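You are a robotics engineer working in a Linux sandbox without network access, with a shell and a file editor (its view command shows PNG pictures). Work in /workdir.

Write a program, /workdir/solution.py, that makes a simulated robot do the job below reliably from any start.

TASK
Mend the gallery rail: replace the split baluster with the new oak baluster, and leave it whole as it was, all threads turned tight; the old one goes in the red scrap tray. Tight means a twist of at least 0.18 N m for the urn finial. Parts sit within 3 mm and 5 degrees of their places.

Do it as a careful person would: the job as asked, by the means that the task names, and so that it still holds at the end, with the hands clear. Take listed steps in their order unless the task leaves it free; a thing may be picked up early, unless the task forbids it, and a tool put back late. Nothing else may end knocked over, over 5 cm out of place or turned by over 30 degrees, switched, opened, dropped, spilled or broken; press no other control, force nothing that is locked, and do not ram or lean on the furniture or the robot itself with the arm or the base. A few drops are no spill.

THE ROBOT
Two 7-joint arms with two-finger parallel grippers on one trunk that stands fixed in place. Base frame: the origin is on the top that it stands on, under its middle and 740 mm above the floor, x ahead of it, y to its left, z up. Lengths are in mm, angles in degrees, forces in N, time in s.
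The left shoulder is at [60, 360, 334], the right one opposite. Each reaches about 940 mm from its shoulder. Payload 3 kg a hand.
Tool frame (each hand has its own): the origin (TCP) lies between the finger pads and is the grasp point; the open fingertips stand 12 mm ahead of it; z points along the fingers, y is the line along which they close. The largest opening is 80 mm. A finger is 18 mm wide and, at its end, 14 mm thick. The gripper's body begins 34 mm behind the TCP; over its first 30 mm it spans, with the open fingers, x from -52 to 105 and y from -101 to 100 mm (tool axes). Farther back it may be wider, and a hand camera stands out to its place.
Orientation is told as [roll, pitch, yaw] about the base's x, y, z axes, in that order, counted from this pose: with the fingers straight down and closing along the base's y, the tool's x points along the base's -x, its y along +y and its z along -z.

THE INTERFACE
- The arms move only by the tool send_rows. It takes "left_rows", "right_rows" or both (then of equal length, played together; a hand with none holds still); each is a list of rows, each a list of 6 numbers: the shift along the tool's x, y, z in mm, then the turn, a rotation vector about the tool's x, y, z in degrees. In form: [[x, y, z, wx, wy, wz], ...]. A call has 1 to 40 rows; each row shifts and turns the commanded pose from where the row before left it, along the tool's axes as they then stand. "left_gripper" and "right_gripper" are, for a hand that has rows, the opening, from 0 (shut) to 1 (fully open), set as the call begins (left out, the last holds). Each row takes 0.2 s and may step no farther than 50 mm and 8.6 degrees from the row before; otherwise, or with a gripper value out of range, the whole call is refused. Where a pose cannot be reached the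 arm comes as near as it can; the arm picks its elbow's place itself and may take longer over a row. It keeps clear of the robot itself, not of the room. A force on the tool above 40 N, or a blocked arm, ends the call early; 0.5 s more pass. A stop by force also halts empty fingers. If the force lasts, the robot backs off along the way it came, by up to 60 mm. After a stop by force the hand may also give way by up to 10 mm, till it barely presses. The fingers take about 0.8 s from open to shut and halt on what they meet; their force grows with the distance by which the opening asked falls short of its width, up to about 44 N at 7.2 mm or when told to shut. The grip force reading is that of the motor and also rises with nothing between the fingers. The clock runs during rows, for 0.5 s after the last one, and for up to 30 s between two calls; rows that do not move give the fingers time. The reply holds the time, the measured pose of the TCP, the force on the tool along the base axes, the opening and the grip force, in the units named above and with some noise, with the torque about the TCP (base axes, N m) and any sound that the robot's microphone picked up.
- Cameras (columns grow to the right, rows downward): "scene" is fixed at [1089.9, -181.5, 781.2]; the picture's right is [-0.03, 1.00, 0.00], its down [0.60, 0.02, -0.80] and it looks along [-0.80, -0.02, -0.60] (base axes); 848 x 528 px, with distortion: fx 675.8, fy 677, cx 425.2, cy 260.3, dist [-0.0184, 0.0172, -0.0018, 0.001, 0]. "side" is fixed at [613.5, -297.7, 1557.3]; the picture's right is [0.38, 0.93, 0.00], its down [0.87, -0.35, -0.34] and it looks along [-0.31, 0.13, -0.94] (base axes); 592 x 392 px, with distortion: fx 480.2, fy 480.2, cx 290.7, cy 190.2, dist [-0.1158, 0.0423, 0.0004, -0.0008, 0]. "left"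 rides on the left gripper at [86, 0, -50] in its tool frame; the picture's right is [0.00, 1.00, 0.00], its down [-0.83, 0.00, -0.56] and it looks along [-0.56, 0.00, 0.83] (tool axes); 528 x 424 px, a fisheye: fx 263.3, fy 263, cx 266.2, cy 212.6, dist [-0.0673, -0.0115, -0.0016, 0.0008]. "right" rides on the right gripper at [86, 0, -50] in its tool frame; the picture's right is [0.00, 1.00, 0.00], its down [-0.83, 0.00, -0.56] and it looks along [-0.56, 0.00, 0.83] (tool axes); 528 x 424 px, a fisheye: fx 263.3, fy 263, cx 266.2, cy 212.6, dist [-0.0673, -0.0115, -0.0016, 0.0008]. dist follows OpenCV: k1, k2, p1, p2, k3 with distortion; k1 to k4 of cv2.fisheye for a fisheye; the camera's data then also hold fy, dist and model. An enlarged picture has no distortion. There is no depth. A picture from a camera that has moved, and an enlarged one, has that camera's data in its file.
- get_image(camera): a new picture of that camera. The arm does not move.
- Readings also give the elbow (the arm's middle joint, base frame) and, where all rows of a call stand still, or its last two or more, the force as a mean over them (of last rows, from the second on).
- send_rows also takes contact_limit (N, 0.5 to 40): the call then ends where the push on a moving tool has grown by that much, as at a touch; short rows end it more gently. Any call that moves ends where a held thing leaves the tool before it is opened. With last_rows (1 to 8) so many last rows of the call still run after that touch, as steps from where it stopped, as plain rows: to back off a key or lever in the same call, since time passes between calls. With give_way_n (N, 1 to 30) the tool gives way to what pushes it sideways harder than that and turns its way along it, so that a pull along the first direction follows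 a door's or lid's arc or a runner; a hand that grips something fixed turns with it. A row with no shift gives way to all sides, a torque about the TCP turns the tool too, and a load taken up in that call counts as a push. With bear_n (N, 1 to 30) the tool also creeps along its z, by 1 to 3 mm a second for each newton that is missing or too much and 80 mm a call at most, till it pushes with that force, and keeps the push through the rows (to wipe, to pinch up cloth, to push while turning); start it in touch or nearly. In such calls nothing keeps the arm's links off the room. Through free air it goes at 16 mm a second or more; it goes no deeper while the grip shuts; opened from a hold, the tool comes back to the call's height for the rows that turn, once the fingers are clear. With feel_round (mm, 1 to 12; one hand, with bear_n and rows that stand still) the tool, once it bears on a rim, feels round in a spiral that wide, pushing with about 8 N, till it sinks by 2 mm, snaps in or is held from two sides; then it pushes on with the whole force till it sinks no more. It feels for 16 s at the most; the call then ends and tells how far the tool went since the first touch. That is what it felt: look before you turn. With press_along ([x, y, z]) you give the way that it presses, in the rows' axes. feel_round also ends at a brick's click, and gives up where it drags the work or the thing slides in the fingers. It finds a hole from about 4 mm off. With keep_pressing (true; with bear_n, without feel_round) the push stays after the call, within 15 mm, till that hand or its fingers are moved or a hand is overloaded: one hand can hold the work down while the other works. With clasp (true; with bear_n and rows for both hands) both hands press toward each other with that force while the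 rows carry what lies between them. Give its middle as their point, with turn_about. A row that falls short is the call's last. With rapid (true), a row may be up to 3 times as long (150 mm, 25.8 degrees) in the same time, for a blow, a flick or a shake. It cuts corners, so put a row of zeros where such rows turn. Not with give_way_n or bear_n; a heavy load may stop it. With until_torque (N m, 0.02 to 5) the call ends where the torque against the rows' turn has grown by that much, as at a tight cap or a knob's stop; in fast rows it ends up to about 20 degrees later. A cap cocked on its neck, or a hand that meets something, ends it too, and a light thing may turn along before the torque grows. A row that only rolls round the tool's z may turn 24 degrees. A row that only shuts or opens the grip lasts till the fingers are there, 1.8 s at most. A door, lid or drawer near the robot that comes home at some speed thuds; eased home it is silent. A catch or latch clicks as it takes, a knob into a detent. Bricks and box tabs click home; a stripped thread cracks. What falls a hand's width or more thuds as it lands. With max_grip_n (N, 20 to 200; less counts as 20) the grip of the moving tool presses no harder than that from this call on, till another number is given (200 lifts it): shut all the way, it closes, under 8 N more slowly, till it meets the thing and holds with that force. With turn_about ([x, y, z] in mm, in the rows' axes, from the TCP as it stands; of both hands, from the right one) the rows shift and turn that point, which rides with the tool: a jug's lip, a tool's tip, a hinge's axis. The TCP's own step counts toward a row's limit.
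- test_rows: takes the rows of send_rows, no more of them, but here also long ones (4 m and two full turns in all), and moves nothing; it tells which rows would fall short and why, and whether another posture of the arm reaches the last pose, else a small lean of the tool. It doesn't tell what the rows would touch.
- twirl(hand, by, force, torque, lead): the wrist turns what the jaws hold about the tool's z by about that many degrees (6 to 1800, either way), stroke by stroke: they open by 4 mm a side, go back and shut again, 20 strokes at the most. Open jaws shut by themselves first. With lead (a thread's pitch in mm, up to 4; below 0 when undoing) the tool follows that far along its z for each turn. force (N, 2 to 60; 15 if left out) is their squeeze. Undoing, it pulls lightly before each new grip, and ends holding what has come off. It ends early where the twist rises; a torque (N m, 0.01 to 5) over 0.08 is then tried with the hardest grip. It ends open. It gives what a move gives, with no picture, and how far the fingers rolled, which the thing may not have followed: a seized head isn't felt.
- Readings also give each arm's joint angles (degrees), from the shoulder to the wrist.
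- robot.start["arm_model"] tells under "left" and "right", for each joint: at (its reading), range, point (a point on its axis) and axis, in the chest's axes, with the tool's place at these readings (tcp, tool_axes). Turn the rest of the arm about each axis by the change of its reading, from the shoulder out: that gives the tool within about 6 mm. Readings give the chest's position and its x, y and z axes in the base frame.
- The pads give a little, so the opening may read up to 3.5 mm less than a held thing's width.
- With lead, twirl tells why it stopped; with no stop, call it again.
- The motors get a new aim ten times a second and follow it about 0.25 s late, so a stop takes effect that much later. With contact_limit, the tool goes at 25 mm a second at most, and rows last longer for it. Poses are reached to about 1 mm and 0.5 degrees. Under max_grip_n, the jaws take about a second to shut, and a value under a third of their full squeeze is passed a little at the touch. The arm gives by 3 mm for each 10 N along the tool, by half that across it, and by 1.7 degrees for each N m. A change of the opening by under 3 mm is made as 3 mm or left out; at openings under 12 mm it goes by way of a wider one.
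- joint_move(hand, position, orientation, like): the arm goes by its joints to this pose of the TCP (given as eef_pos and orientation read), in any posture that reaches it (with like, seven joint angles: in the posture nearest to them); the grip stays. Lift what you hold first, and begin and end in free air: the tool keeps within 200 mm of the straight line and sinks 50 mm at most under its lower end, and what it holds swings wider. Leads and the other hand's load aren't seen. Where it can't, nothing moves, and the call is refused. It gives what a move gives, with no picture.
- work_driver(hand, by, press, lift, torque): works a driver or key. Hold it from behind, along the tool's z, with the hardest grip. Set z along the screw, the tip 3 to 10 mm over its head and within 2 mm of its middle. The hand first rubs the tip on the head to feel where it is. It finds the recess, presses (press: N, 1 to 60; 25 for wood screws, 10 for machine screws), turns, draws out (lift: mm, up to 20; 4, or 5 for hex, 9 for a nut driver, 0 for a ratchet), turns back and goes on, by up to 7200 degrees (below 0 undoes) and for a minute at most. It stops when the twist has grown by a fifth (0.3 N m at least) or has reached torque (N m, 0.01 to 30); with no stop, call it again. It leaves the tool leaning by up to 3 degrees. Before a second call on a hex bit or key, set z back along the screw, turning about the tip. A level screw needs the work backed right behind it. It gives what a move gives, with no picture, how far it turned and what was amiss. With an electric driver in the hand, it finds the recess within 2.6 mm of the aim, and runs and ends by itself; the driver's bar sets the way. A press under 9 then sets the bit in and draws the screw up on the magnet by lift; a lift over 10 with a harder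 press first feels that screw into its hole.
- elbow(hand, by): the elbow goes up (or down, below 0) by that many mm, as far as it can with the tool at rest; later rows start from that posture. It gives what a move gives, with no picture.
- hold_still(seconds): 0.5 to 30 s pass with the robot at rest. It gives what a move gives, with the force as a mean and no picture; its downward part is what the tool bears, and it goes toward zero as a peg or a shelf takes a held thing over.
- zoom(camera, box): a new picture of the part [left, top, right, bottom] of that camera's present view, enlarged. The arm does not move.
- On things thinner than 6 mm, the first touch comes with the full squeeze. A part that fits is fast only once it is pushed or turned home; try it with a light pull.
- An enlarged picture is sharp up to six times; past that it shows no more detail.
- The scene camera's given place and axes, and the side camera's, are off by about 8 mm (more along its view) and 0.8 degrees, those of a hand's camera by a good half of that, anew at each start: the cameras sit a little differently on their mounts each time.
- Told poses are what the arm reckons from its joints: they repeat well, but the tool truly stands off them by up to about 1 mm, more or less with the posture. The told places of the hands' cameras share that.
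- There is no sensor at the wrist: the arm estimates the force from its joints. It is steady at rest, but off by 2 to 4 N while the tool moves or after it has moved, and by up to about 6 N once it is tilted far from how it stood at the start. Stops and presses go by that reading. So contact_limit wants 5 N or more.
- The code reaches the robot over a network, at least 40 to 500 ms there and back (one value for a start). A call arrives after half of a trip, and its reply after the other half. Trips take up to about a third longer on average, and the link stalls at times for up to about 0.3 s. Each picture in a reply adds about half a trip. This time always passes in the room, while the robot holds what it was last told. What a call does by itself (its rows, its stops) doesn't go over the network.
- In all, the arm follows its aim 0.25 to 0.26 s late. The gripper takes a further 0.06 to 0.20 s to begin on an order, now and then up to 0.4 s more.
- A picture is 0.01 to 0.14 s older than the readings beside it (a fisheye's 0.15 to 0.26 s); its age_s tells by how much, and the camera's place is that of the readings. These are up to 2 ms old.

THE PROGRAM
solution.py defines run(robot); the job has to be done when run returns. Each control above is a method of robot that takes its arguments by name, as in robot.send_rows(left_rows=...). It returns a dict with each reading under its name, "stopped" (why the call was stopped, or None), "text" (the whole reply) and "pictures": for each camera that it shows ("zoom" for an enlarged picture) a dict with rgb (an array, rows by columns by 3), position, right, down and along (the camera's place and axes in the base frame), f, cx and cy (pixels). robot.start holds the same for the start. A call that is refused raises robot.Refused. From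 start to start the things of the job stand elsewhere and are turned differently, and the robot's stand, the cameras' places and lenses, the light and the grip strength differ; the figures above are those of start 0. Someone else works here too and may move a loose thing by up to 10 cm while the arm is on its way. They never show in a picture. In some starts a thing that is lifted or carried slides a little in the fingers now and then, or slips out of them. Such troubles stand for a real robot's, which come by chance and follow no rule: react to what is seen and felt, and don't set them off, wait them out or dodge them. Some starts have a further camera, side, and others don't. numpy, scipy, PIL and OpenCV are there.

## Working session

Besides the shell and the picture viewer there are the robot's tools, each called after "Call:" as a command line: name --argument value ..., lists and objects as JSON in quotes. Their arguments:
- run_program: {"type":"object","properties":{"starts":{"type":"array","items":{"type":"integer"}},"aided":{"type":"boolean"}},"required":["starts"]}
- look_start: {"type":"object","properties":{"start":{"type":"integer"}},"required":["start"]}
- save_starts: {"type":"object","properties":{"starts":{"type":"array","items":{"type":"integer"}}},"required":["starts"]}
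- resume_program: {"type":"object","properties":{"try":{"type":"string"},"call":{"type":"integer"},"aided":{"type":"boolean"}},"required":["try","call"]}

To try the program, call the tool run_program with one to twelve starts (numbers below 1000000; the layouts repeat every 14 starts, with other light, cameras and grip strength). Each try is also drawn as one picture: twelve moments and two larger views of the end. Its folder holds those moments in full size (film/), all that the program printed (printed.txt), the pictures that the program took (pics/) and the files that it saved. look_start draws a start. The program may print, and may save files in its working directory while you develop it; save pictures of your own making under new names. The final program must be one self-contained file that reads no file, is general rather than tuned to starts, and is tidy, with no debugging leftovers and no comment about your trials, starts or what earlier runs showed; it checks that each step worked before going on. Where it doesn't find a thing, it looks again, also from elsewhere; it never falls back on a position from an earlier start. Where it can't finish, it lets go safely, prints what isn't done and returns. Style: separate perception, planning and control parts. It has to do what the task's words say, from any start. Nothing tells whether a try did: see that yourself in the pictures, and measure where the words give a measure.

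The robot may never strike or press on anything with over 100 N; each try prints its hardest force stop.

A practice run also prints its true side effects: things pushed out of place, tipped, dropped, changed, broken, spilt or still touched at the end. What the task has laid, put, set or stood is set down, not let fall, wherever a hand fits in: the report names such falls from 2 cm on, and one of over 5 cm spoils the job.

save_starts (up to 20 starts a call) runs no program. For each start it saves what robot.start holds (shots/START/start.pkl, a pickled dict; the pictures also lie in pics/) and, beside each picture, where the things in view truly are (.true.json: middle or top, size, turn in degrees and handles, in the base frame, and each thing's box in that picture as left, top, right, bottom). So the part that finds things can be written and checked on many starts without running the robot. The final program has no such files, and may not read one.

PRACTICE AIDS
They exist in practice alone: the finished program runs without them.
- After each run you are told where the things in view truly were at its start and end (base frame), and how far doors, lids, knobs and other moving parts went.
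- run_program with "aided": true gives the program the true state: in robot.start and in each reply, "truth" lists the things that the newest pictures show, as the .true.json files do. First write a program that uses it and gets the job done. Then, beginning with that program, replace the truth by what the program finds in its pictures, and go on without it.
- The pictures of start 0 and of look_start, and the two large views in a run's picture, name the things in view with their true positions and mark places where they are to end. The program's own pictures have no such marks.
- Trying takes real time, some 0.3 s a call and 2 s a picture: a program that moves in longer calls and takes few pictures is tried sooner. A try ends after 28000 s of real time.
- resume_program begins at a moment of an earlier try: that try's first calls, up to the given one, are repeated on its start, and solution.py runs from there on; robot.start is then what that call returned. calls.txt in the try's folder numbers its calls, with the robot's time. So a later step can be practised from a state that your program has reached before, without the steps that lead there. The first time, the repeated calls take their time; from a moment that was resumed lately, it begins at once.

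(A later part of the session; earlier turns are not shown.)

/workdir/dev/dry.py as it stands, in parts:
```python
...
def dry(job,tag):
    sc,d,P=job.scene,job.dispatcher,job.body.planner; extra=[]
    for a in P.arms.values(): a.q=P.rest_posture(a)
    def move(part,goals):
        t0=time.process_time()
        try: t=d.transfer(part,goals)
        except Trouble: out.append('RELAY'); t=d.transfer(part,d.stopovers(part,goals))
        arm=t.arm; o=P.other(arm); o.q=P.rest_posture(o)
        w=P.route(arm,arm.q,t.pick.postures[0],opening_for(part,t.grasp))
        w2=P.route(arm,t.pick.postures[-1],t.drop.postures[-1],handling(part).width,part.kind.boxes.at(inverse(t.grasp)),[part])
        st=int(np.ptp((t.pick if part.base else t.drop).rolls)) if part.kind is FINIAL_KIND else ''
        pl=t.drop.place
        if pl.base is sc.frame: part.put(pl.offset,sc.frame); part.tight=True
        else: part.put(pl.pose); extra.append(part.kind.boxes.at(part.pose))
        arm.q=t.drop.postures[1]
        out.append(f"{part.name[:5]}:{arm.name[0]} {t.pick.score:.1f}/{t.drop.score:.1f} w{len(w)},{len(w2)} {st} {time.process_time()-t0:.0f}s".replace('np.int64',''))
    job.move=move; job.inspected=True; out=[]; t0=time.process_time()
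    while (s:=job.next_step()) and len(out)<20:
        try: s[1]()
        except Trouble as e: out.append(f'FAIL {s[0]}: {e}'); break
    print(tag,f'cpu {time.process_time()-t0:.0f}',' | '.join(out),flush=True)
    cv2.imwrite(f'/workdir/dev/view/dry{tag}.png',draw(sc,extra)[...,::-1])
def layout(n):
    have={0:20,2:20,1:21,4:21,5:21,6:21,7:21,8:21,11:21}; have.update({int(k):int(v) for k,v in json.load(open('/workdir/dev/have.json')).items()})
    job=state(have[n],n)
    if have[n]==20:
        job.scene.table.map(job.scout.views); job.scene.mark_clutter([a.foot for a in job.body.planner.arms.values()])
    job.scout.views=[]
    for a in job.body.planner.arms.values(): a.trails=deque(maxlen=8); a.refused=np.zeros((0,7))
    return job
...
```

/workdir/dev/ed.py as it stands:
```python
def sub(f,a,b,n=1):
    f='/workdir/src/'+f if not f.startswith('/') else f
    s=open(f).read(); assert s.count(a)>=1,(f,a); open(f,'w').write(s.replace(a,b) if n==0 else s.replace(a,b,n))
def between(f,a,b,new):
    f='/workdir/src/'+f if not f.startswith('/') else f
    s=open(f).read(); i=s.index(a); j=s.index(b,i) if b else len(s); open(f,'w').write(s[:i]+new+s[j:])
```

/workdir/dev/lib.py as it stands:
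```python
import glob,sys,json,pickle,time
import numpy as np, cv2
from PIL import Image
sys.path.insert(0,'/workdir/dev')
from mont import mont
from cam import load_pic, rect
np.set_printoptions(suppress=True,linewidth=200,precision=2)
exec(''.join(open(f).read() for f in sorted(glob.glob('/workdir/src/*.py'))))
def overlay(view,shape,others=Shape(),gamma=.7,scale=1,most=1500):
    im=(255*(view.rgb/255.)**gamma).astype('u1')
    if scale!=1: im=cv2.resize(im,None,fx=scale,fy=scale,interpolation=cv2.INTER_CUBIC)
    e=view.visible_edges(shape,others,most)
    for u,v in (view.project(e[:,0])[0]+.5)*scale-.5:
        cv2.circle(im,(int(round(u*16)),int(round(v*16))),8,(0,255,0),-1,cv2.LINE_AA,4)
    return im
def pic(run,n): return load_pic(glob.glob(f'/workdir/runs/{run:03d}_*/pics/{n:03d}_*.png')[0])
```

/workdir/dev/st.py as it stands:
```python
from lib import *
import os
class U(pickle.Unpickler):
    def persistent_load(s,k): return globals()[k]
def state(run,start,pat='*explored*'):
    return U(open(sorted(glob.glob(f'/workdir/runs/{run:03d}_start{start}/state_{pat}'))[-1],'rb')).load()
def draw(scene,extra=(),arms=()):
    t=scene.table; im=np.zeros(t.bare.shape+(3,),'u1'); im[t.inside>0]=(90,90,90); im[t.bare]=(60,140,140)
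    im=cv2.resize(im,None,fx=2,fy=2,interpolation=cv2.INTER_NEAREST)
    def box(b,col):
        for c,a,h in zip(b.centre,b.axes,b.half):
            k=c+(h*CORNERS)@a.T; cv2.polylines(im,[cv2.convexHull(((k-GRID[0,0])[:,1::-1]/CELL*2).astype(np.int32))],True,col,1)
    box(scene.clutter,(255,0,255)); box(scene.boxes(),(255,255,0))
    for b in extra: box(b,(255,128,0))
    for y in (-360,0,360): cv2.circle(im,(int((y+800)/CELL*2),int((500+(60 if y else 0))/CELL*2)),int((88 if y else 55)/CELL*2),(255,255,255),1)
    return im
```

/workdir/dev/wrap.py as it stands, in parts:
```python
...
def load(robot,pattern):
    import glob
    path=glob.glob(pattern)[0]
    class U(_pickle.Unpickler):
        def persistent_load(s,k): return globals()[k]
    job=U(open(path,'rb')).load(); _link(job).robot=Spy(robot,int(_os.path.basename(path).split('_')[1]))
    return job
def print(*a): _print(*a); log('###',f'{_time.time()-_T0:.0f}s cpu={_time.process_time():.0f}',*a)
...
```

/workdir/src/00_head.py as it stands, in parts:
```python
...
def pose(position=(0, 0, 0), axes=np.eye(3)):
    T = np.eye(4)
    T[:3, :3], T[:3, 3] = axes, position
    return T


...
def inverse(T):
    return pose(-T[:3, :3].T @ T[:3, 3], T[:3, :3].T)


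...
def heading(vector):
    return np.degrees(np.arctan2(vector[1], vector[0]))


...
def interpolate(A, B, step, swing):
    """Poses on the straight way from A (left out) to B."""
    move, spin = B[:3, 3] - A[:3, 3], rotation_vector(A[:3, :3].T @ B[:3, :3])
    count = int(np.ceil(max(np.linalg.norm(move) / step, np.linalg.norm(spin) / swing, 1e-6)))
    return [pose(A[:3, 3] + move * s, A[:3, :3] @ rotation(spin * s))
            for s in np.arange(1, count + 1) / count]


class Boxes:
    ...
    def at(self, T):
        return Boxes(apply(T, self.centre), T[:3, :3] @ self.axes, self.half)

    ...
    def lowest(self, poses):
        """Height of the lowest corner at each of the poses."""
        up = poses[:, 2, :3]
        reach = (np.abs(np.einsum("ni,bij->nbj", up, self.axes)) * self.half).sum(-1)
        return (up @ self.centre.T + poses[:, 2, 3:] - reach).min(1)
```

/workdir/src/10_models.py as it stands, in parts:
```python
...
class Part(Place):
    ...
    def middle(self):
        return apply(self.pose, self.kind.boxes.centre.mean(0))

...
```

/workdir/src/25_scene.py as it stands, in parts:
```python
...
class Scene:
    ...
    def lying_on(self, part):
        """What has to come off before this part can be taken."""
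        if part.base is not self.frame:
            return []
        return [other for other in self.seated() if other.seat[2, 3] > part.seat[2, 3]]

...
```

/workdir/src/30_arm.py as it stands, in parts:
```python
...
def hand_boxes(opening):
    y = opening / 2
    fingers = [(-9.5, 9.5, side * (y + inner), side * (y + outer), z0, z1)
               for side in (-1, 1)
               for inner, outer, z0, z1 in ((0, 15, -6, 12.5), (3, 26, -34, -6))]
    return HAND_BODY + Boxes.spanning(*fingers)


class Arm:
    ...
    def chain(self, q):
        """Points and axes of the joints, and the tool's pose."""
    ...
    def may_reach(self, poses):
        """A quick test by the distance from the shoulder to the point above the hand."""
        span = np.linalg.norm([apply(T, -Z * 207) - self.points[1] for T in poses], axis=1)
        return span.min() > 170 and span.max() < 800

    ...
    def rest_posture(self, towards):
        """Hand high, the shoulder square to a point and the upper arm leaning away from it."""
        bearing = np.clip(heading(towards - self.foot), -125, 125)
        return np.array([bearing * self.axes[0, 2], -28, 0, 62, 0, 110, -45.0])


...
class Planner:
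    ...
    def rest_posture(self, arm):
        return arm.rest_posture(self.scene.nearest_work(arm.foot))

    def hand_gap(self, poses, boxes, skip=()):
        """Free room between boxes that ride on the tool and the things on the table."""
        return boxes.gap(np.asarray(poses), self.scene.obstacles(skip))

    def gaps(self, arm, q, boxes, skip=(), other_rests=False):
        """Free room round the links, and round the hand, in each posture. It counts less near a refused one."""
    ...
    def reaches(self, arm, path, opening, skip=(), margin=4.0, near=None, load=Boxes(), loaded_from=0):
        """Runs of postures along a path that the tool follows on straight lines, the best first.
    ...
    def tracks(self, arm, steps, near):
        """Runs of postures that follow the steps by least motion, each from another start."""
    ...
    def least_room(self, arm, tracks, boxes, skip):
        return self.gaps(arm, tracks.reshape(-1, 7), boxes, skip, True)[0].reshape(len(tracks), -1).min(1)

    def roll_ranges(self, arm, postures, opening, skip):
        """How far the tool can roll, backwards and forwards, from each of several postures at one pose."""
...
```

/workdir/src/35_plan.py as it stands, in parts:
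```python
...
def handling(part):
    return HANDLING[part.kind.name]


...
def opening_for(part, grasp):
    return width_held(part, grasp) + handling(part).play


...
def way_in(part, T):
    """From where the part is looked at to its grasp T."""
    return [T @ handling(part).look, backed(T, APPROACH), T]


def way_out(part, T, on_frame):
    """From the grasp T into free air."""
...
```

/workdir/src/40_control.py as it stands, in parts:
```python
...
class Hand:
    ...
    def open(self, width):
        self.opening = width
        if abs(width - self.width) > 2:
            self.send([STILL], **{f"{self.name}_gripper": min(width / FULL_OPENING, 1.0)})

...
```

```bash
cd /workdir/dev; python3 - <<'E'
from ed import *
sub('/workdir/dev/dry.py',"except Trouble as e: out.append(f'FAIL {s[0]}: {e}'); break","except Trouble as e: out.append(f'FAIL {s[0]}: {e}'); del job.move; dump(job,f'/tmp/fail{tag}.pkl'); break")
open('st.py','a').write('''
def dump(job,path):
    class P(pickle.Pickler):
        def persistent_id(s,o):
            if isinstance(o,type) and globals().get(o.__name__) is o and o.__name__ not in('Rotation',): return o.__name__
            if isinstance(o,Kind): return next(k for k,v in globals().items() if v is o and k.endswith('_KIND'))
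    P(open(path,'wb')).dump(job)
def undump(path): return U(open(path,'rb')).load()
def why(P,arm,part,place,grasp):
    sc=P.scene; T,on=place.pose@grasp,place.base is sc.frame; skip=[part]+sc.lying_on(part); path=way_in(part,T)+way_out(part,T,on)
    boxes=hand_boxes(opening_for(part,grasp))
    if boxes.lowest(np.array(path)).min()<.5: return 'low'
    if not arm.may_reach(path): return 'far'
    legs=[[path[0]]]+[interpolate(a,b,45,15) for a,b in zip(path,path[1:])]; steps=np.concatenate(legs); marks=np.cumsum([len(l) for l in legs])-1
    h=P.hand_gap(steps,boxes,skip)
    if h.min()<2.5: return f'hand {h.min():.0f}@{h.argmin()}/{len(h)}'
    tr=P.tracks(arm,steps,arm.q)
    if not len(tr): return 'notrack '+str([len(P.tracks(arm,[p],arm.q)) for p in path])
    g=P.gaps(arm,tr.reshape(-1,7),boxes,skip,True)[0].reshape(len(tr),-1); b=g.min(1).argmax()
    ld=P.least_room(arm,tr[:,marks[2]:],part.kind.boxes.at(inverse(grasp)),skip)
    return f'n={len(tr)} room {g[b,marks].round()} load {ld.max():.0f} elbow {arm.chain(tr[:,-1])[0][b,3,2]:.0f} q={tr[b,marks[2]].round()}'
''')
E
(OMP_NUM_THREADS=1 python3 dry.py 13 > /tmp/dryA.txt 2>&1 &) ; OMP_NUM_THREADS=1 python3 dry.py 9 | cut -c1-400; sleep 30; cut -c1-400 /tmp/dryA.txt; cat > t26.py <<'E'
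from dry import *
job=layout(10); sc,d,P=job.scene,job.dispatcher,job.body.planner
for a in P.arms.values(): a.q=P.rest_posture(a)
part=min(sc.finials,key=lambda f:f.middle[1]); arm=P.arms['left']
for g in handling(part).grasps:
    print(round(heading(-(part.pose@g)[:3,0])),why(P,arm,part,part,g))
    T=part.pose@g; r=P.reaches(arm,way_in(part,T)+way_out(part,T,True),56,[part],2.5)
    if r: print(P.roll_ranges(arm,[x.postures[2] for x in r],56,[part]).tolist())
E
OMP_NUM_THREADS=1 python3 t26.py | cut -c1-300
```

```text
9 cpu 187 finia:l -0.7/5.6 w3,4 60 20s | finia:l 1.1/5.9 w1,2 276 29s | top r:r -1.2/0.6 w2,1  11s | sub r:r -1.0/6.0 w1,1  5s | split:l -1.3/-1.0 w1,2  5s | new b:l -0.6/-1.3 w1,2  4s | sub r:r -1.9/-1.1 w4,1  2s | top r:r -1.3/-1.2 w1,1  1s | finia:l -0.7/-0.6 w1,4 60 26s | finia:l -0.2/1.1 w3,3 228 64s
13 cpu 108 finia:l -0.2/4.4 w3,4 78 14s | finia:r 1.1/6.1 w4,5 300 35s | top r:r -0.9/0.6 w2,2  8s | sub r:r -0.8/6.6 w1,1  10s | split:r -2.0/-1.9 w5,5  7s | RELAY | FAIL fit the new baluster: no way to move the new baluster
50 hand -10@2/5
80 hand -7@2/5
110 n=41 room [-13. -13.  -6. -12.] load 47 elbow 632 q=[  99.   13.   -5.  121.    2.   46. -157.]
140 n=40 room [ 4.  2. -1.  0.] load 47 elbow 621 q=[  39.   22.   57.  120.  -25.   50. -109.]
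170 n=44 room [ -9. -10.  -9. -10.] load 47 elbow 618 q=[ 36.  24.  60. 120. -27.  51. -78.]
-160 n=47 room [-8. -8. -7. -8.] load 47 elbow 616 q=[ 35.  25.  61. 120. -28.  51. -47.]
-130 hand -10@2/5
-100 hand -7@2/5
-70 n=41 room [41. 41. 47. 41.] load 47 elbow 586 q=[ 26.  37.  73. 119. -42.  58.  52.]
[[0.0, 0.0], [0.0, 0.0], [0.0, 0.0], [0.0, 0.0], [0.0, 0.0], [0.0, 0.0], [0.0, 0.0], [0.0, 0.0], [0.0, 0.0], [0.0, 0.0], [0.0, 0.0]]
-40 hand -15@3/5
-10 hand -12@3/5
20 n=27 room [-8. -8. -7. -8.] load 47 elbow 632 q=[108.  13. -14. 121.   4.  46. 111.]
```

```bash
cd /workdir; wc -l src/*.py; cat dev/build.sh; ls dev; ls runs | tail -20
```

```text
   155 src/00_head.py
   211 src/10_models.py
   287 src/20_sight.py
   104 src/25_scene.py
   301 src/30_arm.py
   235 src/35_plan.py
   236 src/40_control.py
   240 src/45_scout.py
   199 src/47_joiner.py
   130 src/50_job.py
  2098 total
#!/bin/bash
# build.sh            -> final file ; build.sh dev/x.py -> dev build with wrapper and experiment
cd /workdir
if [ -z "$1" ]; then cat src/*.py > solution.py; else cat src/*.py dev/wrap.py "$1" > solution.py; fi
python3 -c "import ast;ast.parse(open('/workdir/solution.py').read())" && wc -l solution.py
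__pycache__
base.py
build.sh
bundle.py
cam.py
dry.py
e1.py
e2.py
e3.py
e4.py
e5.py
ed.py
fake.py
have.json
kin.py
lib.py
log.sh
mont.py
o1.py
o2.py
o3.py
o4.py
o5.py
sl.sh
st.py
t1.py
t10.py
t11.py
t12.py
t13.py
t14.py
t15.py
t16.py
t17.py
t18.py
t19.py
t2.py
t21.py
t22.py
t23.py
t24.py
t25.py
t26.py
t3.py
t4.py
t5.py
t6.py
t7.py
t8.py
t9.py
view
wrap.py
x1.py
x10.py
x2.py
x3.py
x4.py
x5.py
x6.py
x7.py
x8.py
x9.py
021_start11
021_start12
021_start13
021_start3
021_start4
021_start5
021_start6
021_start7
021_start8
021_start9
022_start0
022_start7
023_start10
023_start12
023_start13
023_start3
023_start5
023_start8
023_start9
024_start5
```

```bash
cd /workdir; cat src/00_head.py src/10_models.py
```

```text
"""Replace the split baluster of the gallery rail.

The rail is taken apart from the top (finials, top rail, sub rail), the split
baluster is laid in the scrap tray, the new one is set in its mortise, and the
parts go back in the order of the assembly card.

Sections: geometry, part models, perception, planning, control, the job.
Lengths are in mm, angles in degrees, poses are 4 x 4 matrices.
"""
import re
from collections import deque, namedtuple
from contextlib import suppress
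from copy import copy
from functools import cached_property
from itertools import product

import cv2
import numpy as np
from scipy import ndimage
from scipy.optimize import least_squares
from scipy.spatial.transform import Rotation

HANDS = ("left", "right")


class Trouble(Exception):
    """A step did not work as planned."""


class Refusal(Trouble):
    """The robot would not make a move."""


# =============================================================================
# Geometry
# =============================================================================

X, Y, Z = np.eye(3)
FINGERS_DOWN = np.diag([-1.0, 1.0, -1.0])
CORNERS = np.array(list(product((-1, 1), repeat=3)))


def pose(position=(0, 0, 0), axes=np.eye(3)):
    T = np.eye(4)
    T[:3, :3], T[:3, 3] = axes, position
    return T


def rotation(vector):
    return Rotation.from_rotvec(vector, degrees=True).as_matrix()


def rotation_vector(R):
    return Rotation.from_matrix(R).as_rotvec(degrees=True)


def turn(axis, angle):
    return pose(axes=rotation(axis * angle))


def flat_pose(x, y, z=0.0, yaw=0.0):
    return pose((x, y, z), rotation(Z * yaw))


def shifted(T, offset):
    return pose(T[:3, 3] + offset, T[:3, :3])


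def inverse(T):
    return pose(-T[:3, :3].T @ T[:3, 3], T[:3, :3].T)


def apply(T, points):
    return np.asarray(points, float) @ T[:3, :3].T + T[:3, 3]


def twist(six):
    """The pose given by a shift and a rotation vector."""
    return pose(six[:3], rotation(six[3:]))


def untwist(T):
    return np.r_[T[:3, 3], rotation_vector(T[:3, :3])]


def heading(vector):
    return np.degrees(np.arctan2(vector[1], vector[0]))


def angle_between(a, b):
    return np.degrees(np.arctan2(np.linalg.norm(np.cross(a, b)), np.dot(a, b)))


def unit(v):
    return v / np.maximum(np.linalg.norm(v, axis=-1, keepdims=True), 1e-9)


def tool_down(position, yaw):
    return pose(position, rotation(Z * yaw) @ FINGERS_DOWN)


def interpolate(A, B, step, swing):
    """Poses on the straight way from A (left out) to B."""
    move, spin = B[:3, 3] - A[:3, 3], rotation_vector(A[:3, :3].T @ B[:3, :3])
    count = int(np.ceil(max(np.linalg.norm(move) / step, np.linalg.norm(spin) / swing, 1e-6)))
    return [pose(A[:3, 3] + move * s, A[:3, :3] @ rotation(spin * s))
            for s in np.arange(1, count + 1) / count]


class Boxes:
    """A set of oriented boxes."""

    def __init__(self, centre=(), axes=(), half=()):
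        self.centre = np.reshape(centre, (-1, 3))
        self.axes = np.reshape(axes, (-1, 3, 3))
        self.half = np.reshape(half, (-1, 3))

    @classmethod
    def spanning(cls, *spans):
        """Boxes along the axes, each given as (x0, x1, y0, y1, z0, z1)."""
        spans = np.reshape(spans, (-1, 3, 2))
        return cls(spans.mean(2), [np.eye(3)] * len(spans), np.ptp(spans, axis=2) / 2)

    def __add__(self, other):
        return Boxes(np.r_[self.centre, other.centre], np.r_[self.axes, other.axes],
                     np.r_[self.half, other.half])

    def at(self, T):
        return Boxes(apply(T, self.centre), T[:3, :3] @ self.axes, self.half)

    def distance(self, points):
        """Signed distance of points (..., 3) from each box (..., boxes)."""
        local = (points[..., None, None, :] - self.centre[:, None]) @ self.axes
        out = np.abs(local[..., 0, :]) - self.half
        return np.linalg.norm(np.maximum(out, 0), axis=-1) + np.minimum(out.max(-1), 0)

    def gap(self, poses, other):
        """Lower bound of the distance to other boxes, with these carried to each of the poses."""
        if not len(self.half) or not len(other.half):
            return np.full(len(poses), np.inf)
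        axes = poses[:, None, :3, :3] @ self.axes
        centre = self.centre @ poses[:, :3, :3].transpose(0, 2, 1) + poses[:, None, :3, 3]
        offset = (other.centre - centre[:, :, None])[..., None, :]
        overlap = np.abs(axes.transpose(0, 1, 3, 2)[:, :, None] @ other.axes)
        along_own = (np.abs(offset @ axes[:, :, None])[..., 0, :] - self.half[:, None]
                     - (overlap @ other.half[..., None])[..., 0])
        along_other = (np.abs(offset @ other.axes)[..., 0, :] - other.half
                       - (self.half[:, None, None] @ overlap)[..., 0, :])
        return np.maximum(along_own.max(-1), along_other.max(-1)).min((1, 2))

    def lowest(self, poses):
        """Height of the lowest corner at each of the poses."""
        up = poses[:, 2, :3]
        reach = (np.abs(np.einsum("ni,bij->nbj", up, self.axes)) * self.half).sum(-1)
        return (up @ self.centre.T + poses[:, 2, 3:] - reach).min(1)


# =============================================================================
# Part models
# =============================================================================

FACETS = 28
EDGE_SPACING = 1.5


class Shape:
    """A rigid body of convex pieces, with points spread along its edges.

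    edges:  point, direction and the normals of the two faces that meet there
    planes: the faces of each piece; bounds: a sphere round each piece
    """

    def __init__(self, edges=(), planes=(), bounds=()):
        self.edges = np.reshape(edges, (-1, 4, 3))
        self.planes = np.reshape(planes, (-1, FACETS + 2, 4))
        self.bounds = np.reshape(bounds, (-1, 4))

    def __add__(self, other):
        return Shape(np.r_[self.edges, other.edges], np.r_[self.planes, other.planes],
                     np.r_[self.bounds, other.bounds])

    def at(self, T):
        edges = self.edges @ T[:3, :3].T
        edges[:, 0] += T[:3, 3]
        return Shape(edges, self.planes @ inverse(T), np.c_[apply(T, self.bounds[:, :3]), self.bounds[:, 3]])

    def blank(self):
        """The same body as a mere obstacle to the view."""
        return Shape((), self.planes, self.bounds)

    def hides(self, eye, points):
        """Which of the points lie behind or inside a piece."""
        if len(points) > 2000:
            return np.concatenate([self.hides(eye, some) for some in np.array_split(points, len(points) // 1500 + 1)])
        length = np.linalg.norm(points - eye, axis=1)
        rays, centres = (points - eye) / length[:, None], self.bounds[:, :3] - eye
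        aside = (centres ** 2).sum(1) - (rays @ centres.T) ** 2
        ray, piece = np.nonzero(aside < self.bounds[:, 3] ** 2)
        height = (self.planes @ np.r_[eye, 1] + 0.08)[piece]
        slope = np.einsum("npi,ni->np", self.planes[piece, :, :3], rays[ray])
        meet = -height / np.where(np.abs(slope) < 1e-9, 1e-9, slope)
        enter = np.where(slope <= -1e-9, meet, 0).max(1)
        leave = np.minimum(np.where(slope > -1e-9, meet, np.inf).min(1), length[ray])
        hidden = np.zeros(len(points), bool)
        hidden[ray[enter < leave]] = True
        return hidden


def edge_points(start, end, normal_a, normal_b):
    start, end, normal_a, normal_b = (np.reshape(v, (-1, 3)) for v in (start, end, normal_a, normal_b))
    counts = np.ceil(np.linalg.norm(end - start, axis=1) / EDGE_SPACING).astype(int)
    index = np.repeat(np.arange(len(counts)), counts)
    share = (np.arange(len(index)) - np.repeat(np.cumsum(counts) - counts, counts) + 0.5) / counts[index]
    way = (end - start)[index]
    return np.stack([start[index] + way * share[:, None], unit(way), normal_a[index], normal_b[index]], 1)


def loft(rings):
    """The solid through polygons that follow each other along z, each running anticlockwise."""
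    rings = np.array(rings, float)
    ahead = np.roll(rings, -1, 1)
    sides = unit(np.cross(ahead[1:] - rings[:-1], rings[1:] - ahead[:-1]))
    cap = np.broadcast_to(Z, sides[:1].shape)
    edges = np.r_[edge_points(rings, ahead, np.r_[-cap, sides], np.r_[sides, cap]),
                  edge_points(rings[:-1], rings[1:], sides, np.roll(sides, 1, 1))]
    planes, bounds = [], []
    for low, high, normals in zip(rings, rings[1:], sides):
        if high[0, 2] > low[0, 2]:
            corners = np.r_[low, high]
            normals = np.resize(np.r_[normals, [Z, -Z]], (FACETS + 2, 3))
            planes.append(np.c_[normals, -(normals @ corners.T).max(1)])
            bounds.append(np.r_[corners.mean(0), np.linalg.norm(corners - corners.mean(0), axis=1).max()])
    return Shape(edges, planes, bounds)


def circle(radius, z):
    angle = np.arange(FACETS) * 2 * np.pi / FACETS
    return np.c_[radius * np.cos(angle), radius * np.sin(angle), np.full(FACETS, z)]


def rectangle(x, y, z):
    return np.array([(x, y, z), (-x, y, z), (-x, -y, z), (x, -y, z)], float)


def turned(*profile):
    return loft([circle(radius, z) for radius, z in profile])


def moulded(stretch, *profile):
    """A block with this profile of half widths and heights all round, and longer along x by stretch each way."""
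    return loft([rectangle(half + stretch, half, z) for half, z in profile])


def hole(rim):
    """The rim of a hole in a top face."""
    ahead = np.roll(rim, -1, 0)
    return Shape(edge_points(rim, ahead, np.broadcast_to(Z, rim.shape), unit(np.cross(Z, ahead - rim))))


def in_a_row(shape, places):
    return sum((shape.at(flat_pose(x, 0)) for x in places), Shape())


def solid(boxes, grown=0.0):
    return sum((loft([rectangle(*half[:2], z) for z in (-half[2], half[2])]).at(pose(centre, axes))
                for centre, axes, half in zip(boxes.centre, boxes.axes, boxes.half + grown)), Shape()).blank()


MORTISES = (-112.0, -56.0, 0.0, 56.0, 112.0)
STUDS = (-168.0, 168.0)
BASE_TOP, POST_TOP, STUD_TOP = 30.0, 150.0, 189.0
BALUSTER_SEAT, TOP_RAIL_SEAT, FINIAL_SEAT = 19.0, 164.0, 182.0
TRAY_FLOOR = 4.0
THREAD_PITCH, THREAD_LENGTH = 1.0, 6.3
TABLE_SIZE = (1200, 720)

STUD = turned((2.9, POST_TOP), (2.9, STUD_TOP - 0.9), (2.05, STUD_TOP))
POST_SECTION = [(20, -17), (20, 17), (17, 20), (-17, 20), (-20, 17), (-20, -17), (-17, -20), (17, -20)]
FRAME = (moulded(166, (33.9, 0), (33.9, 25.6), (30.1, BASE_TOP))
         + in_a_row(hole(rectangle(7.3, 7.3, BASE_TOP)), MORTISES)
         + in_a_row(loft([[(x, y, z) for x, y in POST_SECTION] for z in (BASE_TOP, POST_TOP)]) + STUD, STUDS))
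BALUSTER = (moulded(0, (5.4, 0), (7, 1.6), (7, 11)) + moulded(0, (11, 11), (11, 29), (9, 31.4))
            + turned((7.5, 31.4), (10, 33), (10, 35.5), (5.8, 39.1), (9, 44.3), (10.6, 52), (10.2, 60), (7.8, 73),
                     (6, 87.5), (5, 101), (8.6, 102.6), (8.6, 105.1), (6, 106.5), (8.4, 113))
            + moulded(0, (9, 113), (11, 115), (11, 131)) + moulded(0, (7, 131), (7, 140.4), (5.4, 142)))
SUB_RAIL = (moulded(170, (19.1, 0), (20, 0.9), (20, 13.1), (19.1, 14)) + in_a_row(hole(rectangle(7.3, 7.3, 14)), MORTISES)
            + in_a_row(hole(circle(3.55, 14)), STUDS))
TOP_RAIL = (moulded(171.5, (23, 0), (25.55, 2.6), (25.6, 12), (23.3, 16.2), (20.6, 18))
            + in_a_row(hole(circle(3.55, 18)), STUDS))
FINIAL = turned((14.9, 0), (14.9, 3.9), (7.7, 8.7), (8.6, 12.2), (11.85, 14.9), (15.9, 19.9), (17.45, 26.75),
                (17.35, 33.9), (14.5, 37.7), (15.75, 39.95), (4.05, 48.15), (5.15, 51.9), (1.95, 55.9))
TRAY = moulded(30, (60, 0), (60, 30)) + hole(rectangle(86, 56, 30))

# A way to rest on a top: the length, width and height that the part then has, and its pose, centred and along x.
Resting = namedtuple("Resting", "size pose")
Kind = namedtuple("Kind", "name shape boxes colour restings")


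def either_way(size, T):
    return [Resting(size, T), Resting(size, turn(Z, 180) @ T)]


def resting_sizes(kind):
    """A kind's resting poses, by the size that it has in them."""
    return {size: [resting.pose for resting in kind.restings if resting.size == size] for size, _ in kind.restings}


FRAME_KIND = Kind("frame", FRAME,
                  Boxes.spanning((-200, 200, -34, 34, 0, BASE_TOP),
                                 *[(x - 20, x + 20, -20, 20, BASE_TOP, POST_TOP) for x in STUDS],
                                 *[(x - 3, x + 3, -3, 3, POST_TOP, STUD_TOP) for x in STUDS]),
                  "wood", [])
BALUSTER_KIND = Kind("baluster", BALUSTER, Boxes.spanning((-11, 11, -11, 11, 11, 131), (-7, 7, -7, 7, 0, 142)),
                     "wood", either_way((138, 18, 14), pose((-71, 0, 11), rotation(Y * 90))))
SUB_RAIL_KIND = Kind("sub rail", SUB_RAIL, Boxes.spanning((-190, 190, -20, 20, 0, 14)),
                     "wood", [Resting((380, 40, 10), pose())])
TOP_RAIL_KIND = Kind("top rail", TOP_RAIL, Boxes.spanning((-197, 197, -25.5, 25.5, 0, 18)),
                     "wood", [Resting((394, 51, 12), pose())])
FINIAL_KIND = Kind("finial", FINIAL, Boxes.spanning((-17, 17, -17, 17, 0, 56)),
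                   "wood", [Resting((32, 32, 28), pose()),
                            *either_way((50, 30, 18), pose((-28, 0, 17.4), rotation(Y * 90)))])
TRAY_KIND = Kind("tray", TRAY,
                 Boxes.spanning((-90, 90, -60, -56, 0, 30), (-90, 90, 56, 60, 0, 30),
                                (-90, -86, -60, 60, 0, 30), (86, 90, -60, 60, 0, 30)),
                 "red", [Resting((180, 120, 20), pose())])


class Place:
    """A pose on the table, or one relative to whatever bears it: the frame, the tray or a hand."""

    def __init__(self, offset=None, base=None):
        self.put(offset, base)

    def put(self, offset, base=None):
        self.offset, self.base = offset, base

    @property
    def pose(self):
        return self.offset if self.base is None else self.base.pose @ self.offset


class Part(Place):
    """A thing of the job. Its offset is None until it has first been seen.

    lost:   it is no longer where it was last known to be
    astray: it is on the frame, but not properly in its seat
    tight:  its thread has been turned tight
    """

    def __init__(self, name, kind, seat=None):
        super().__init__()
        self.name, self.kind, self.seat = name, kind, seat
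        self.lost, self.astray, self.tight = seat is None, False, False

    @property
    def middle(self):
        return apply(self.pose, self.kind.boxes.centre.mean(0))

    def lose(self):
        """Notes that it has to be looked for on the table."""
        self.put(self.pose)
        self.lost = True

    def note(self, T):
        """Notes where it has been seen, on whatever bears it."""
        self.offset, self.lost = T if self.base is None else inverse(self.base.pose) @ T, False
```

```bash
cd /workdir; cat src/30_arm.py
```

```text
# =============================================================================
# Planning: the robot's shape and free ways for it
# =============================================================================

FULL_OPENING = 80.0
HAND_BODY = Boxes.spanning((-22, 22, -101, 101, -60, -34), (-32, 32, -101, 101, -112, -60),
                           (-52, -20, -20, 20, -80, -40), (66, 106, -20, 20, -76, -36),
                           (30, 80, -8, 8, -108, -58))
MAST = (np.array([[-15 - 0.2 * (z - 100), 0, z] for z in range(100, 900, 30)]
                 + [[x, 0, 75] for x in (-70, -25, 15, 45)] + [[0, 0, 15], [-130, 0, 930]], float),
        np.array([26.0] * 27 + [36] * 4 + [55, 140]))
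FIXED_SPHERES = 3     # an arm's first spheres never move
TRUNK_SPHERES = 11    # foot, shoulder and upper arm, which its own wrist can meet
WRIST_SPHERES = 20    # the spheres from here on belong to the wrist


def hand_boxes(opening):
    y = opening / 2
    fingers = [(-9.5, 9.5, side * (y + inner), side * (y + outer), z0, z1)
               for side in (-1, 1)
               for inner, outer, z0, z1 in ((0, 15, -6, 12.5), (3, 26, -34, -6))]
    return HAND_BODY + Boxes.spanning(*fingers)


class Arm:
    """Kinematics and collision spheres of one arm, for many postures at once.

    refused: postures to which the robot would not go; trails: roundabout ways that were found lately
    """

    def __init__(self, name, model, chest):
        self.name = name
        self.home = np.array(model["at"])
        self.low, self.high = np.array(model["range"]).T
        self.points = apply(chest, model["point"])
        self.axes = unit(np.array(model["axis"]) @ chest[:3, :3].T)
        self.cross = np.array([np.cross(np.eye(3), axis) for axis in self.axes])
        self.tool = chest @ pose(model["tcp"], Rotation.from_matrix(np.transpose(model["tool_axes"])).as_matrix())
        self.foot = self.points[0] * [1, 1, 0]
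        self.mirror = -np.sign(self.foot[1])
        self.q = self.home.copy()
        self.refused = np.zeros((0, 7))
        self.trails = deque(maxlen=8)

    def chain(self, q):
        """Points and axes of the joints, and the tool's pose."""
        angle = np.radians(np.atleast_2d(q) - self.home)[..., None, None]
        R, t = np.tile(np.eye(3), (len(angle), 1, 1)), 0.0
        points, axes = [], []
        for i, K in enumerate(self.cross):
            points.append(R @ self.points[i] + t)
            axes.append(R @ self.axes[i])
            R = R @ (np.eye(3) + np.sin(angle[:, i]) * K + (1 - np.cos(angle[:, i])) * (K @ K))
            t = points[-1] - R @ self.points[i]
        T = np.tile(np.eye(4), (len(angle), 1, 1))
        T[:, :3, :3], T[:, :3, 3] = R, t
        return np.stack(points, 1), np.stack(axes, 1), T @ self.tool

    def tool_at(self, q):
        return self.chain(q)[2]

    def slack(self, q):
        """How far the joints are from their ends."""
        return np.minimum(q - self.low, self.high - q).min(-1)

    def may_reach(self, poses):
        """A quick test by the distance from the shoulder to the point above the hand."""
        span = np.linalg.norm([apply(T, -Z * 207) - self.points[1] for T in poses], axis=1)
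        return span.min() > 170 and span.max() < 800

    def solve(self, T, seeds, rounds=40):
        """Postures for the tool pose T, each by least motion from its seed, and which of them reach it."""
        q = np.array(seeds, float, ndmin=2)
        for _ in range(rounds):
            points, axes, tool = self.chain(q)
            spin = Rotation.from_matrix(T[:3, :3] @ tool[:, :3, :3].transpose(0, 2, 1)).as_rotvec()
            error = np.c_[(T[:3, 3] - tool[:, :3, 3]) / 300, spin]
            size = np.linalg.norm(error, axis=1)
            if size.max() < 1e-4:
                break
            J = np.concatenate([np.cross(axes, tool[:, None, :3, 3] - points) / 300, axes], 2)
            H = J.transpose(0, 2, 1) @ J + (1e-5 + 0.05 * size ** 2)[:, None, None] * np.eye(6)
            q = np.clip(q + np.degrees(J @ np.linalg.solve(H, error[..., None]))[..., 0], self.low, self.high)
        return q, size < 1e-3

    def spheres(self, q):
        """Centres and radii of spheres that cover the links, and the tool's pose."""
        points, axes, tool = self.chain(q)
        S, E, W = points[:, 1], points[:, 3], points[:, 4]
        a2, a4, a6 = (self.mirror * axes[:, i] for i in (1, 3, 5))
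        upper = unit(points[:, 2] - S)
        fore = axes[:, 4] * np.sign((axes[:, 4] * (W - E)).sum(1))[:, None]
        tcp, z = tool[:, :3, 3], tool[:, :3, 2]
        cover = [(S - Z * 305, 88), (S - Z * 230, 65), (S - Z * 170, 58),
                 (S - Z * 115 - a2 * 15, 58), (S - Z * 60 - a2 * 40, 58), (S - a2 * 72, 58), (S, 60),
                 (S + a2 * 72, 58), (S + upper * 60 + a2 * 40, 58), (S + upper * 115 + a2 * 15, 58),
                 (S + upper * 170, 58), (S + upper * 225, 58), ((S + upper * 225 + E) / 2 - a4 * 25, 58),
                 (E - a4 * 52, 57), (E, 57), (E + a4 * 52, 57), ((E + W - fore * 300) / 2 + a4 * 20, 58),
                 (W - fore * 285, 58), (W - fore * 230, 58), (W - fore * 175 + a6 * 45, 45),
                 (W - fore * 130 + a6 * 75, 36), (W - fore * 85 + a6 * 85, 36), (W - fore * 40 + a6 * 80, 42),
                 (W + a6 * 75, 50), (W + a6 * 15, 52), ((W + tcp - z * 207) / 2, 52)]
        cover += [(tcp - z * back, 48) for back in (270, 240, 205, 170, 135)]
        return np.stack([c for c, _ in cover], 1), np.array([r for _, r in cover], float), tool

    def hull(self, q):
        """Spheres round the whole arm and its hand in one posture."""
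        centres, radii, tool = self.spheres(q)
        hand = [(0, y, -72) for y in (-75, -25, 25, 75)] + [(80, 0, -60), (0, -35, -10), (0, 35, -10)]
        return np.r_[centres[0], apply(tool[0], hand)], np.r_[radii, [56] * 4, [38] * 3]

    def rest_posture(self, towards):
        """Hand high, the shoulder square to a point and the upper arm leaning away from it."""
        bearing = np.clip(heading(towards - self.foot), -125, 125)
        return np.array([bearing * self.axes[0, 2], -28, 0, 62, 0, 110, -45.0])


Reach = namedtuple("Reach", "postures score")
LINK_MARGIN = 14.0
TRAVEL_MARGIN = 25.0
JOINT_MARGIN = 2.5


class Planner:
    """Finds postures and ways that keep clear of the robot and of what stands on the table."""

    def __init__(self, arms, scene):
        self.arms, self.scene = arms, scene
        self.random = np.random.default_rng(0)

    def other(self, arm):
        return next(a for a in self.arms.values() if a is not arm)

    def rest_posture(self, arm):
        return arm.rest_posture(self.scene.nearest_work(arm.foot))

    def hand_gap(self, poses, boxes, skip=()):
        """Free room between boxes that ride on the tool and the things on the table."""
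        return boxes.gap(np.asarray(poses), self.scene.obstacles(skip))

    def gaps(self, arm, q, boxes, skip=(), other_rests=False):
        """Free room round the links, and round the hand, in each posture. It counts less near a refused one."""
        centres, radii, tool = arm.spheres(q)
        other = self.other(arm)
        fixed, fixed_radii = (np.concatenate(pair) for pair in zip(
            MAST, other.hull(self.rest_posture(other) if other_rests else other.q)))
        moving, r = centres[:, FIXED_SPHERES:], radii[FIXED_SPHERES:]
        trunk, trunk_radii = centres[:, :TRUNK_SPHERES], radii[:TRUNK_SPHERES]
        wrist, wrist_radii = centres[:, WRIST_SPHERES:], radii[WRIST_SPHERES:]
        square = (moving ** 2).sum(-1)[..., None] + (fixed ** 2).sum(-1) - 2 * moving @ fixed.T
        link = np.minimum.reduce([
            (np.sqrt(np.maximum(square, 0)) - r[:, None] - fixed_radii).min((1, 2)),
            (np.linalg.norm(wrist[:, :, None] - trunk[:, None], axis=-1)
             - wrist_radii[:, None] - trunk_radii).min((1, 2)),
            (wrist[..., 2] - wrist_radii).min(1)])
        link -= 15 * (np.abs(np.atleast_2d(q)[:, None] - arm.refused)[..., :6].max(2) < 10).sum(1)
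        solids = self.scene.obstacles(skip)
        if len(solids.half):
            link = np.minimum(link, (solids.distance(wrist[:, 2:]) - wrist_radii[2:, None]).min((1, 2)))
        near = np.concatenate([centres[:, :WRIST_SPHERES], np.broadcast_to(fixed, (len(tool),) + fixed.shape)], 1)
        near = (near - tool[:, None, :3, 3]) @ tool[:, :3, :3]
        room = boxes.distance(near) - np.r_[radii[:WRIST_SPHERES], fixed_radii][:, None]
        return np.minimum(link, room.min((1, 2))), boxes.gap(tool, solids)

    def reaches(self, arm, path, opening, skip=(), margin=4.0, near=None, load=Boxes(), loaded_from=0):
        """Runs of postures along a path that the tool follows on straight lines, the best first.

        The load is in the hand from that pose of the path on.
        """
        boxes = hand_boxes(opening)
        if boxes.lowest(np.array(path)).min() < 0.5 or not arm.may_reach(path):
            return []
        legs = [[path[0]]] + [interpolate(a, b, 45, 15) for a, b in zip(path, path[1:])]
        steps, marks = np.concatenate(legs), np.cumsum([len(leg) for leg in legs]) - 1
        hand_room = self.hand_gap(steps, boxes, skip).min()
        if hand_room < margin or self.scene.within_room(steps[:, :3, 3]).min() < 0:
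            return []
        near = arm.q if near is None else near
        track = self.tracks(arm, steps, near)
        if not len(track):
            return []
        room = self.least_room(arm, track, boxes, skip)
        if len(load.half):
            room = np.minimum(room, self.least_room(arm, track[:, marks[loaded_from]:], load, skip))
        elbow = arm.chain(track[:, -1])[0][:, 3, 2]
        score = (np.minimum(room, 45) / 45 + np.minimum(arm.slack(track).min(1), 15) / 15 + min(hand_room, 20) / 20
                 + np.minimum(elbow, 600) / 200 - np.abs(track[:, 0] - near).mean(1) / 150 - 6)
        return [Reach(track[i, marks], score[i]) for i in np.argsort(-score)
                if room[i] >= max(margin, LINK_MARGIN) and elbow[i] > 400]

    def tracks(self, arm, steps, near):
        """Runs of postures that follow the steps by least motion, each from another start."""
        seeds = self.random.uniform([-60, -70, -90, 60, -120, 0, -200], [60, 70, 90, 170, 120, 150, 110], (60, 7))
        seeds[:, 0] += heading(steps[0][:3, 3] - arm.foot) * arm.axes[0, 2]
        q, reached = arm.solve(steps[0], np.r_[[near], np.clip(seeds, arm.low, arm.high)], 25)
        track = q[reached][:, None]
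        for T in steps[1:]:
            if len(track):
                q, reached = arm.solve(T, track[:, -1], 8)
                reached &= np.abs(q - track[:, -1]).max(1) < 30
                track = np.concatenate([track, q[:, None]], 1)[reached]
        return track[(arm.slack(track) > JOINT_MARGIN).all(1)]

    def least_room(self, arm, tracks, boxes, skip):
        return self.gaps(arm, tracks.reshape(-1, 7), boxes, skip, True)[0].reshape(len(tracks), -1).min(1)

    def roll_ranges(self, arm, postures, opening, skip):
        """How far the tool can roll, backwards and forwards, from each of several postures at one pose."""
        T, boxes, ends = arm.tool_at(postures[0])[0], hand_boxes(opening), np.zeros((len(postures), 2))
        for side, step in enumerate((-6, 6)):
            q, index, roll = np.array(postures), np.arange(len(postures)), 0
            while len(q) and abs(roll) < 150:
                roll += step
                q, reached = arm.solve(T @ turn(Z, roll), q, 6)
                link, hand = self.gaps(arm, q, boxes, skip, True)
                going = reached & (arm.slack(q) > 2 * JOINT_MARGIN) & (link > LINK_MARGIN) & (hand > 4)
                q, index = q[going], index[going]
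                ends[index, side] = roll
        return ends

    def route(self, arm, start, goal, opening, load=Boxes(), skip=(), other_rests=False, attempts=2500):
        """Postures between which the arm can move straight by its joints, the last being the goal.

        A load stays low, over the table and about as upright as at the ends.
        """
        boxes = hand_boxes(opening) + load

        def measures(q):
            link, hand = self.gaps(arm, q, boxes, skip, other_rests)
            points, _, tool = arm.chain(q)
            rows = [link, hand, boxes.lowest(tool), points[:, 3, 2], self.scene.within_room(tool[:, :3, 3])]
            if len(load.half):
                rows += [self.scene.table.depth(tool[:, :3, 3]), -tool[:, 2, 2] * 100, -tool[:, 2, 3]]
            return np.transpose(rows)

        ends = measures(np.array([start, goal])).min(0)
        wanted = np.array([TRAVEL_MARGIN, TRAVEL_MARGIN, 70, 450, 0, 40, 85, -380][:len(ends)])
        least = np.minimum(wanted, ends - np.array([1, 1, 5, 30, 20, 10, 12, 40][:len(ends)]))

        def free(a, b, ease=0):
            count = int(np.abs(b - a).max() / 2) + 2
            return (measures(np.linspace(a, b, count)) >= least - ease).all()

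        if free(start, goal):
            return [goal]
        known = ([start, *trail[::sense], goal] for trail in reversed(arm.trails) for sense in (1, -1))
        way = (next((way for way in known if all(free(a, b, 5) for a, b in zip(way, way[1:]))), None)
               or self.search(arm, start, goal, free, len(load.half) > 0, attempts))
        for _ in range(40):
            i, j = np.sort(self.random.choice(len(way) - 1, 2, replace=len(way) < 3))
            a, b = (way[k] + self.random.uniform() * (way[k + 1] - way[k]) for k in (i, j))
            if i < j and free(a, b):
                way = way[:i + 1] + [a, b] + way[j + 1:]
        short = [way[0]]
        while len(way) > 1:
            way = way[next((j for j in range(len(way) - 1, 1, -1) if free(way[0], way[j])), 1):]
            short.append(way[0])
        arm.trails.append(short)
        return short[1:]

    def carrying(self, arm, q, like):
        """A posture near q that holds a load low, and tilted as in the posture like."""
        T, model = arm.tool_at([q, like])
        axes = rotation(Z * (heading(T[:3, 1]) - heading(model[:3, 1]))) @ model[:3, :3]
        return arm.solve(pose((*T[:2, 3], self.random.uniform(150, 350)), axes), q, 10)[0][0]

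    def search(self, arm, start, goal, free, loaded, attempts):
        """Grows a tree of free moves from each end until the two meet."""
        trees = [([start], [None]), ([goal], [None])]

        def grow(tree, target):
            nodes, parents = tree
            index = int(np.argmin(np.linalg.norm(np.array(nodes) - target, axis=1)))
            for _ in range(8):
                gap = np.linalg.norm(target - nodes[index])
                step = nodes[index] + (target - nodes[index]) * min(1, 20 / max(gap, 1e-9))
                if not free(nodes[index], step):
                    break
                nodes.append(step)
                parents.append(index)
                index = len(nodes) - 1
                if gap <= 20:
                    return index, True
            return index, False

        def branch(tree, index):
            return [] if index is None else branch(tree, tree[1][index]) + [tree[0][index]]

        for attempt in range(attempts):
            this, that = trees[attempt % 2], trees[1 - attempt % 2]
            middle = start + (goal - start) * self.random.uniform()
            target = np.clip(middle + self.random.normal(0, 15 + attempt / 25, 7), arm.low + 2, arm.high - 2)
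            if loaded:
                target = self.carrying(arm, target, (start, goal)[attempt % 2])
            tip, _ = grow(this, target)
            joint, met = grow(that, this[0][tip])
            if met:
                way = branch(this, tip) + branch(that, joint)[-2::-1]
                return way[::-1] if attempt % 2 else way
        raise Trouble("no free way for the arm")
```

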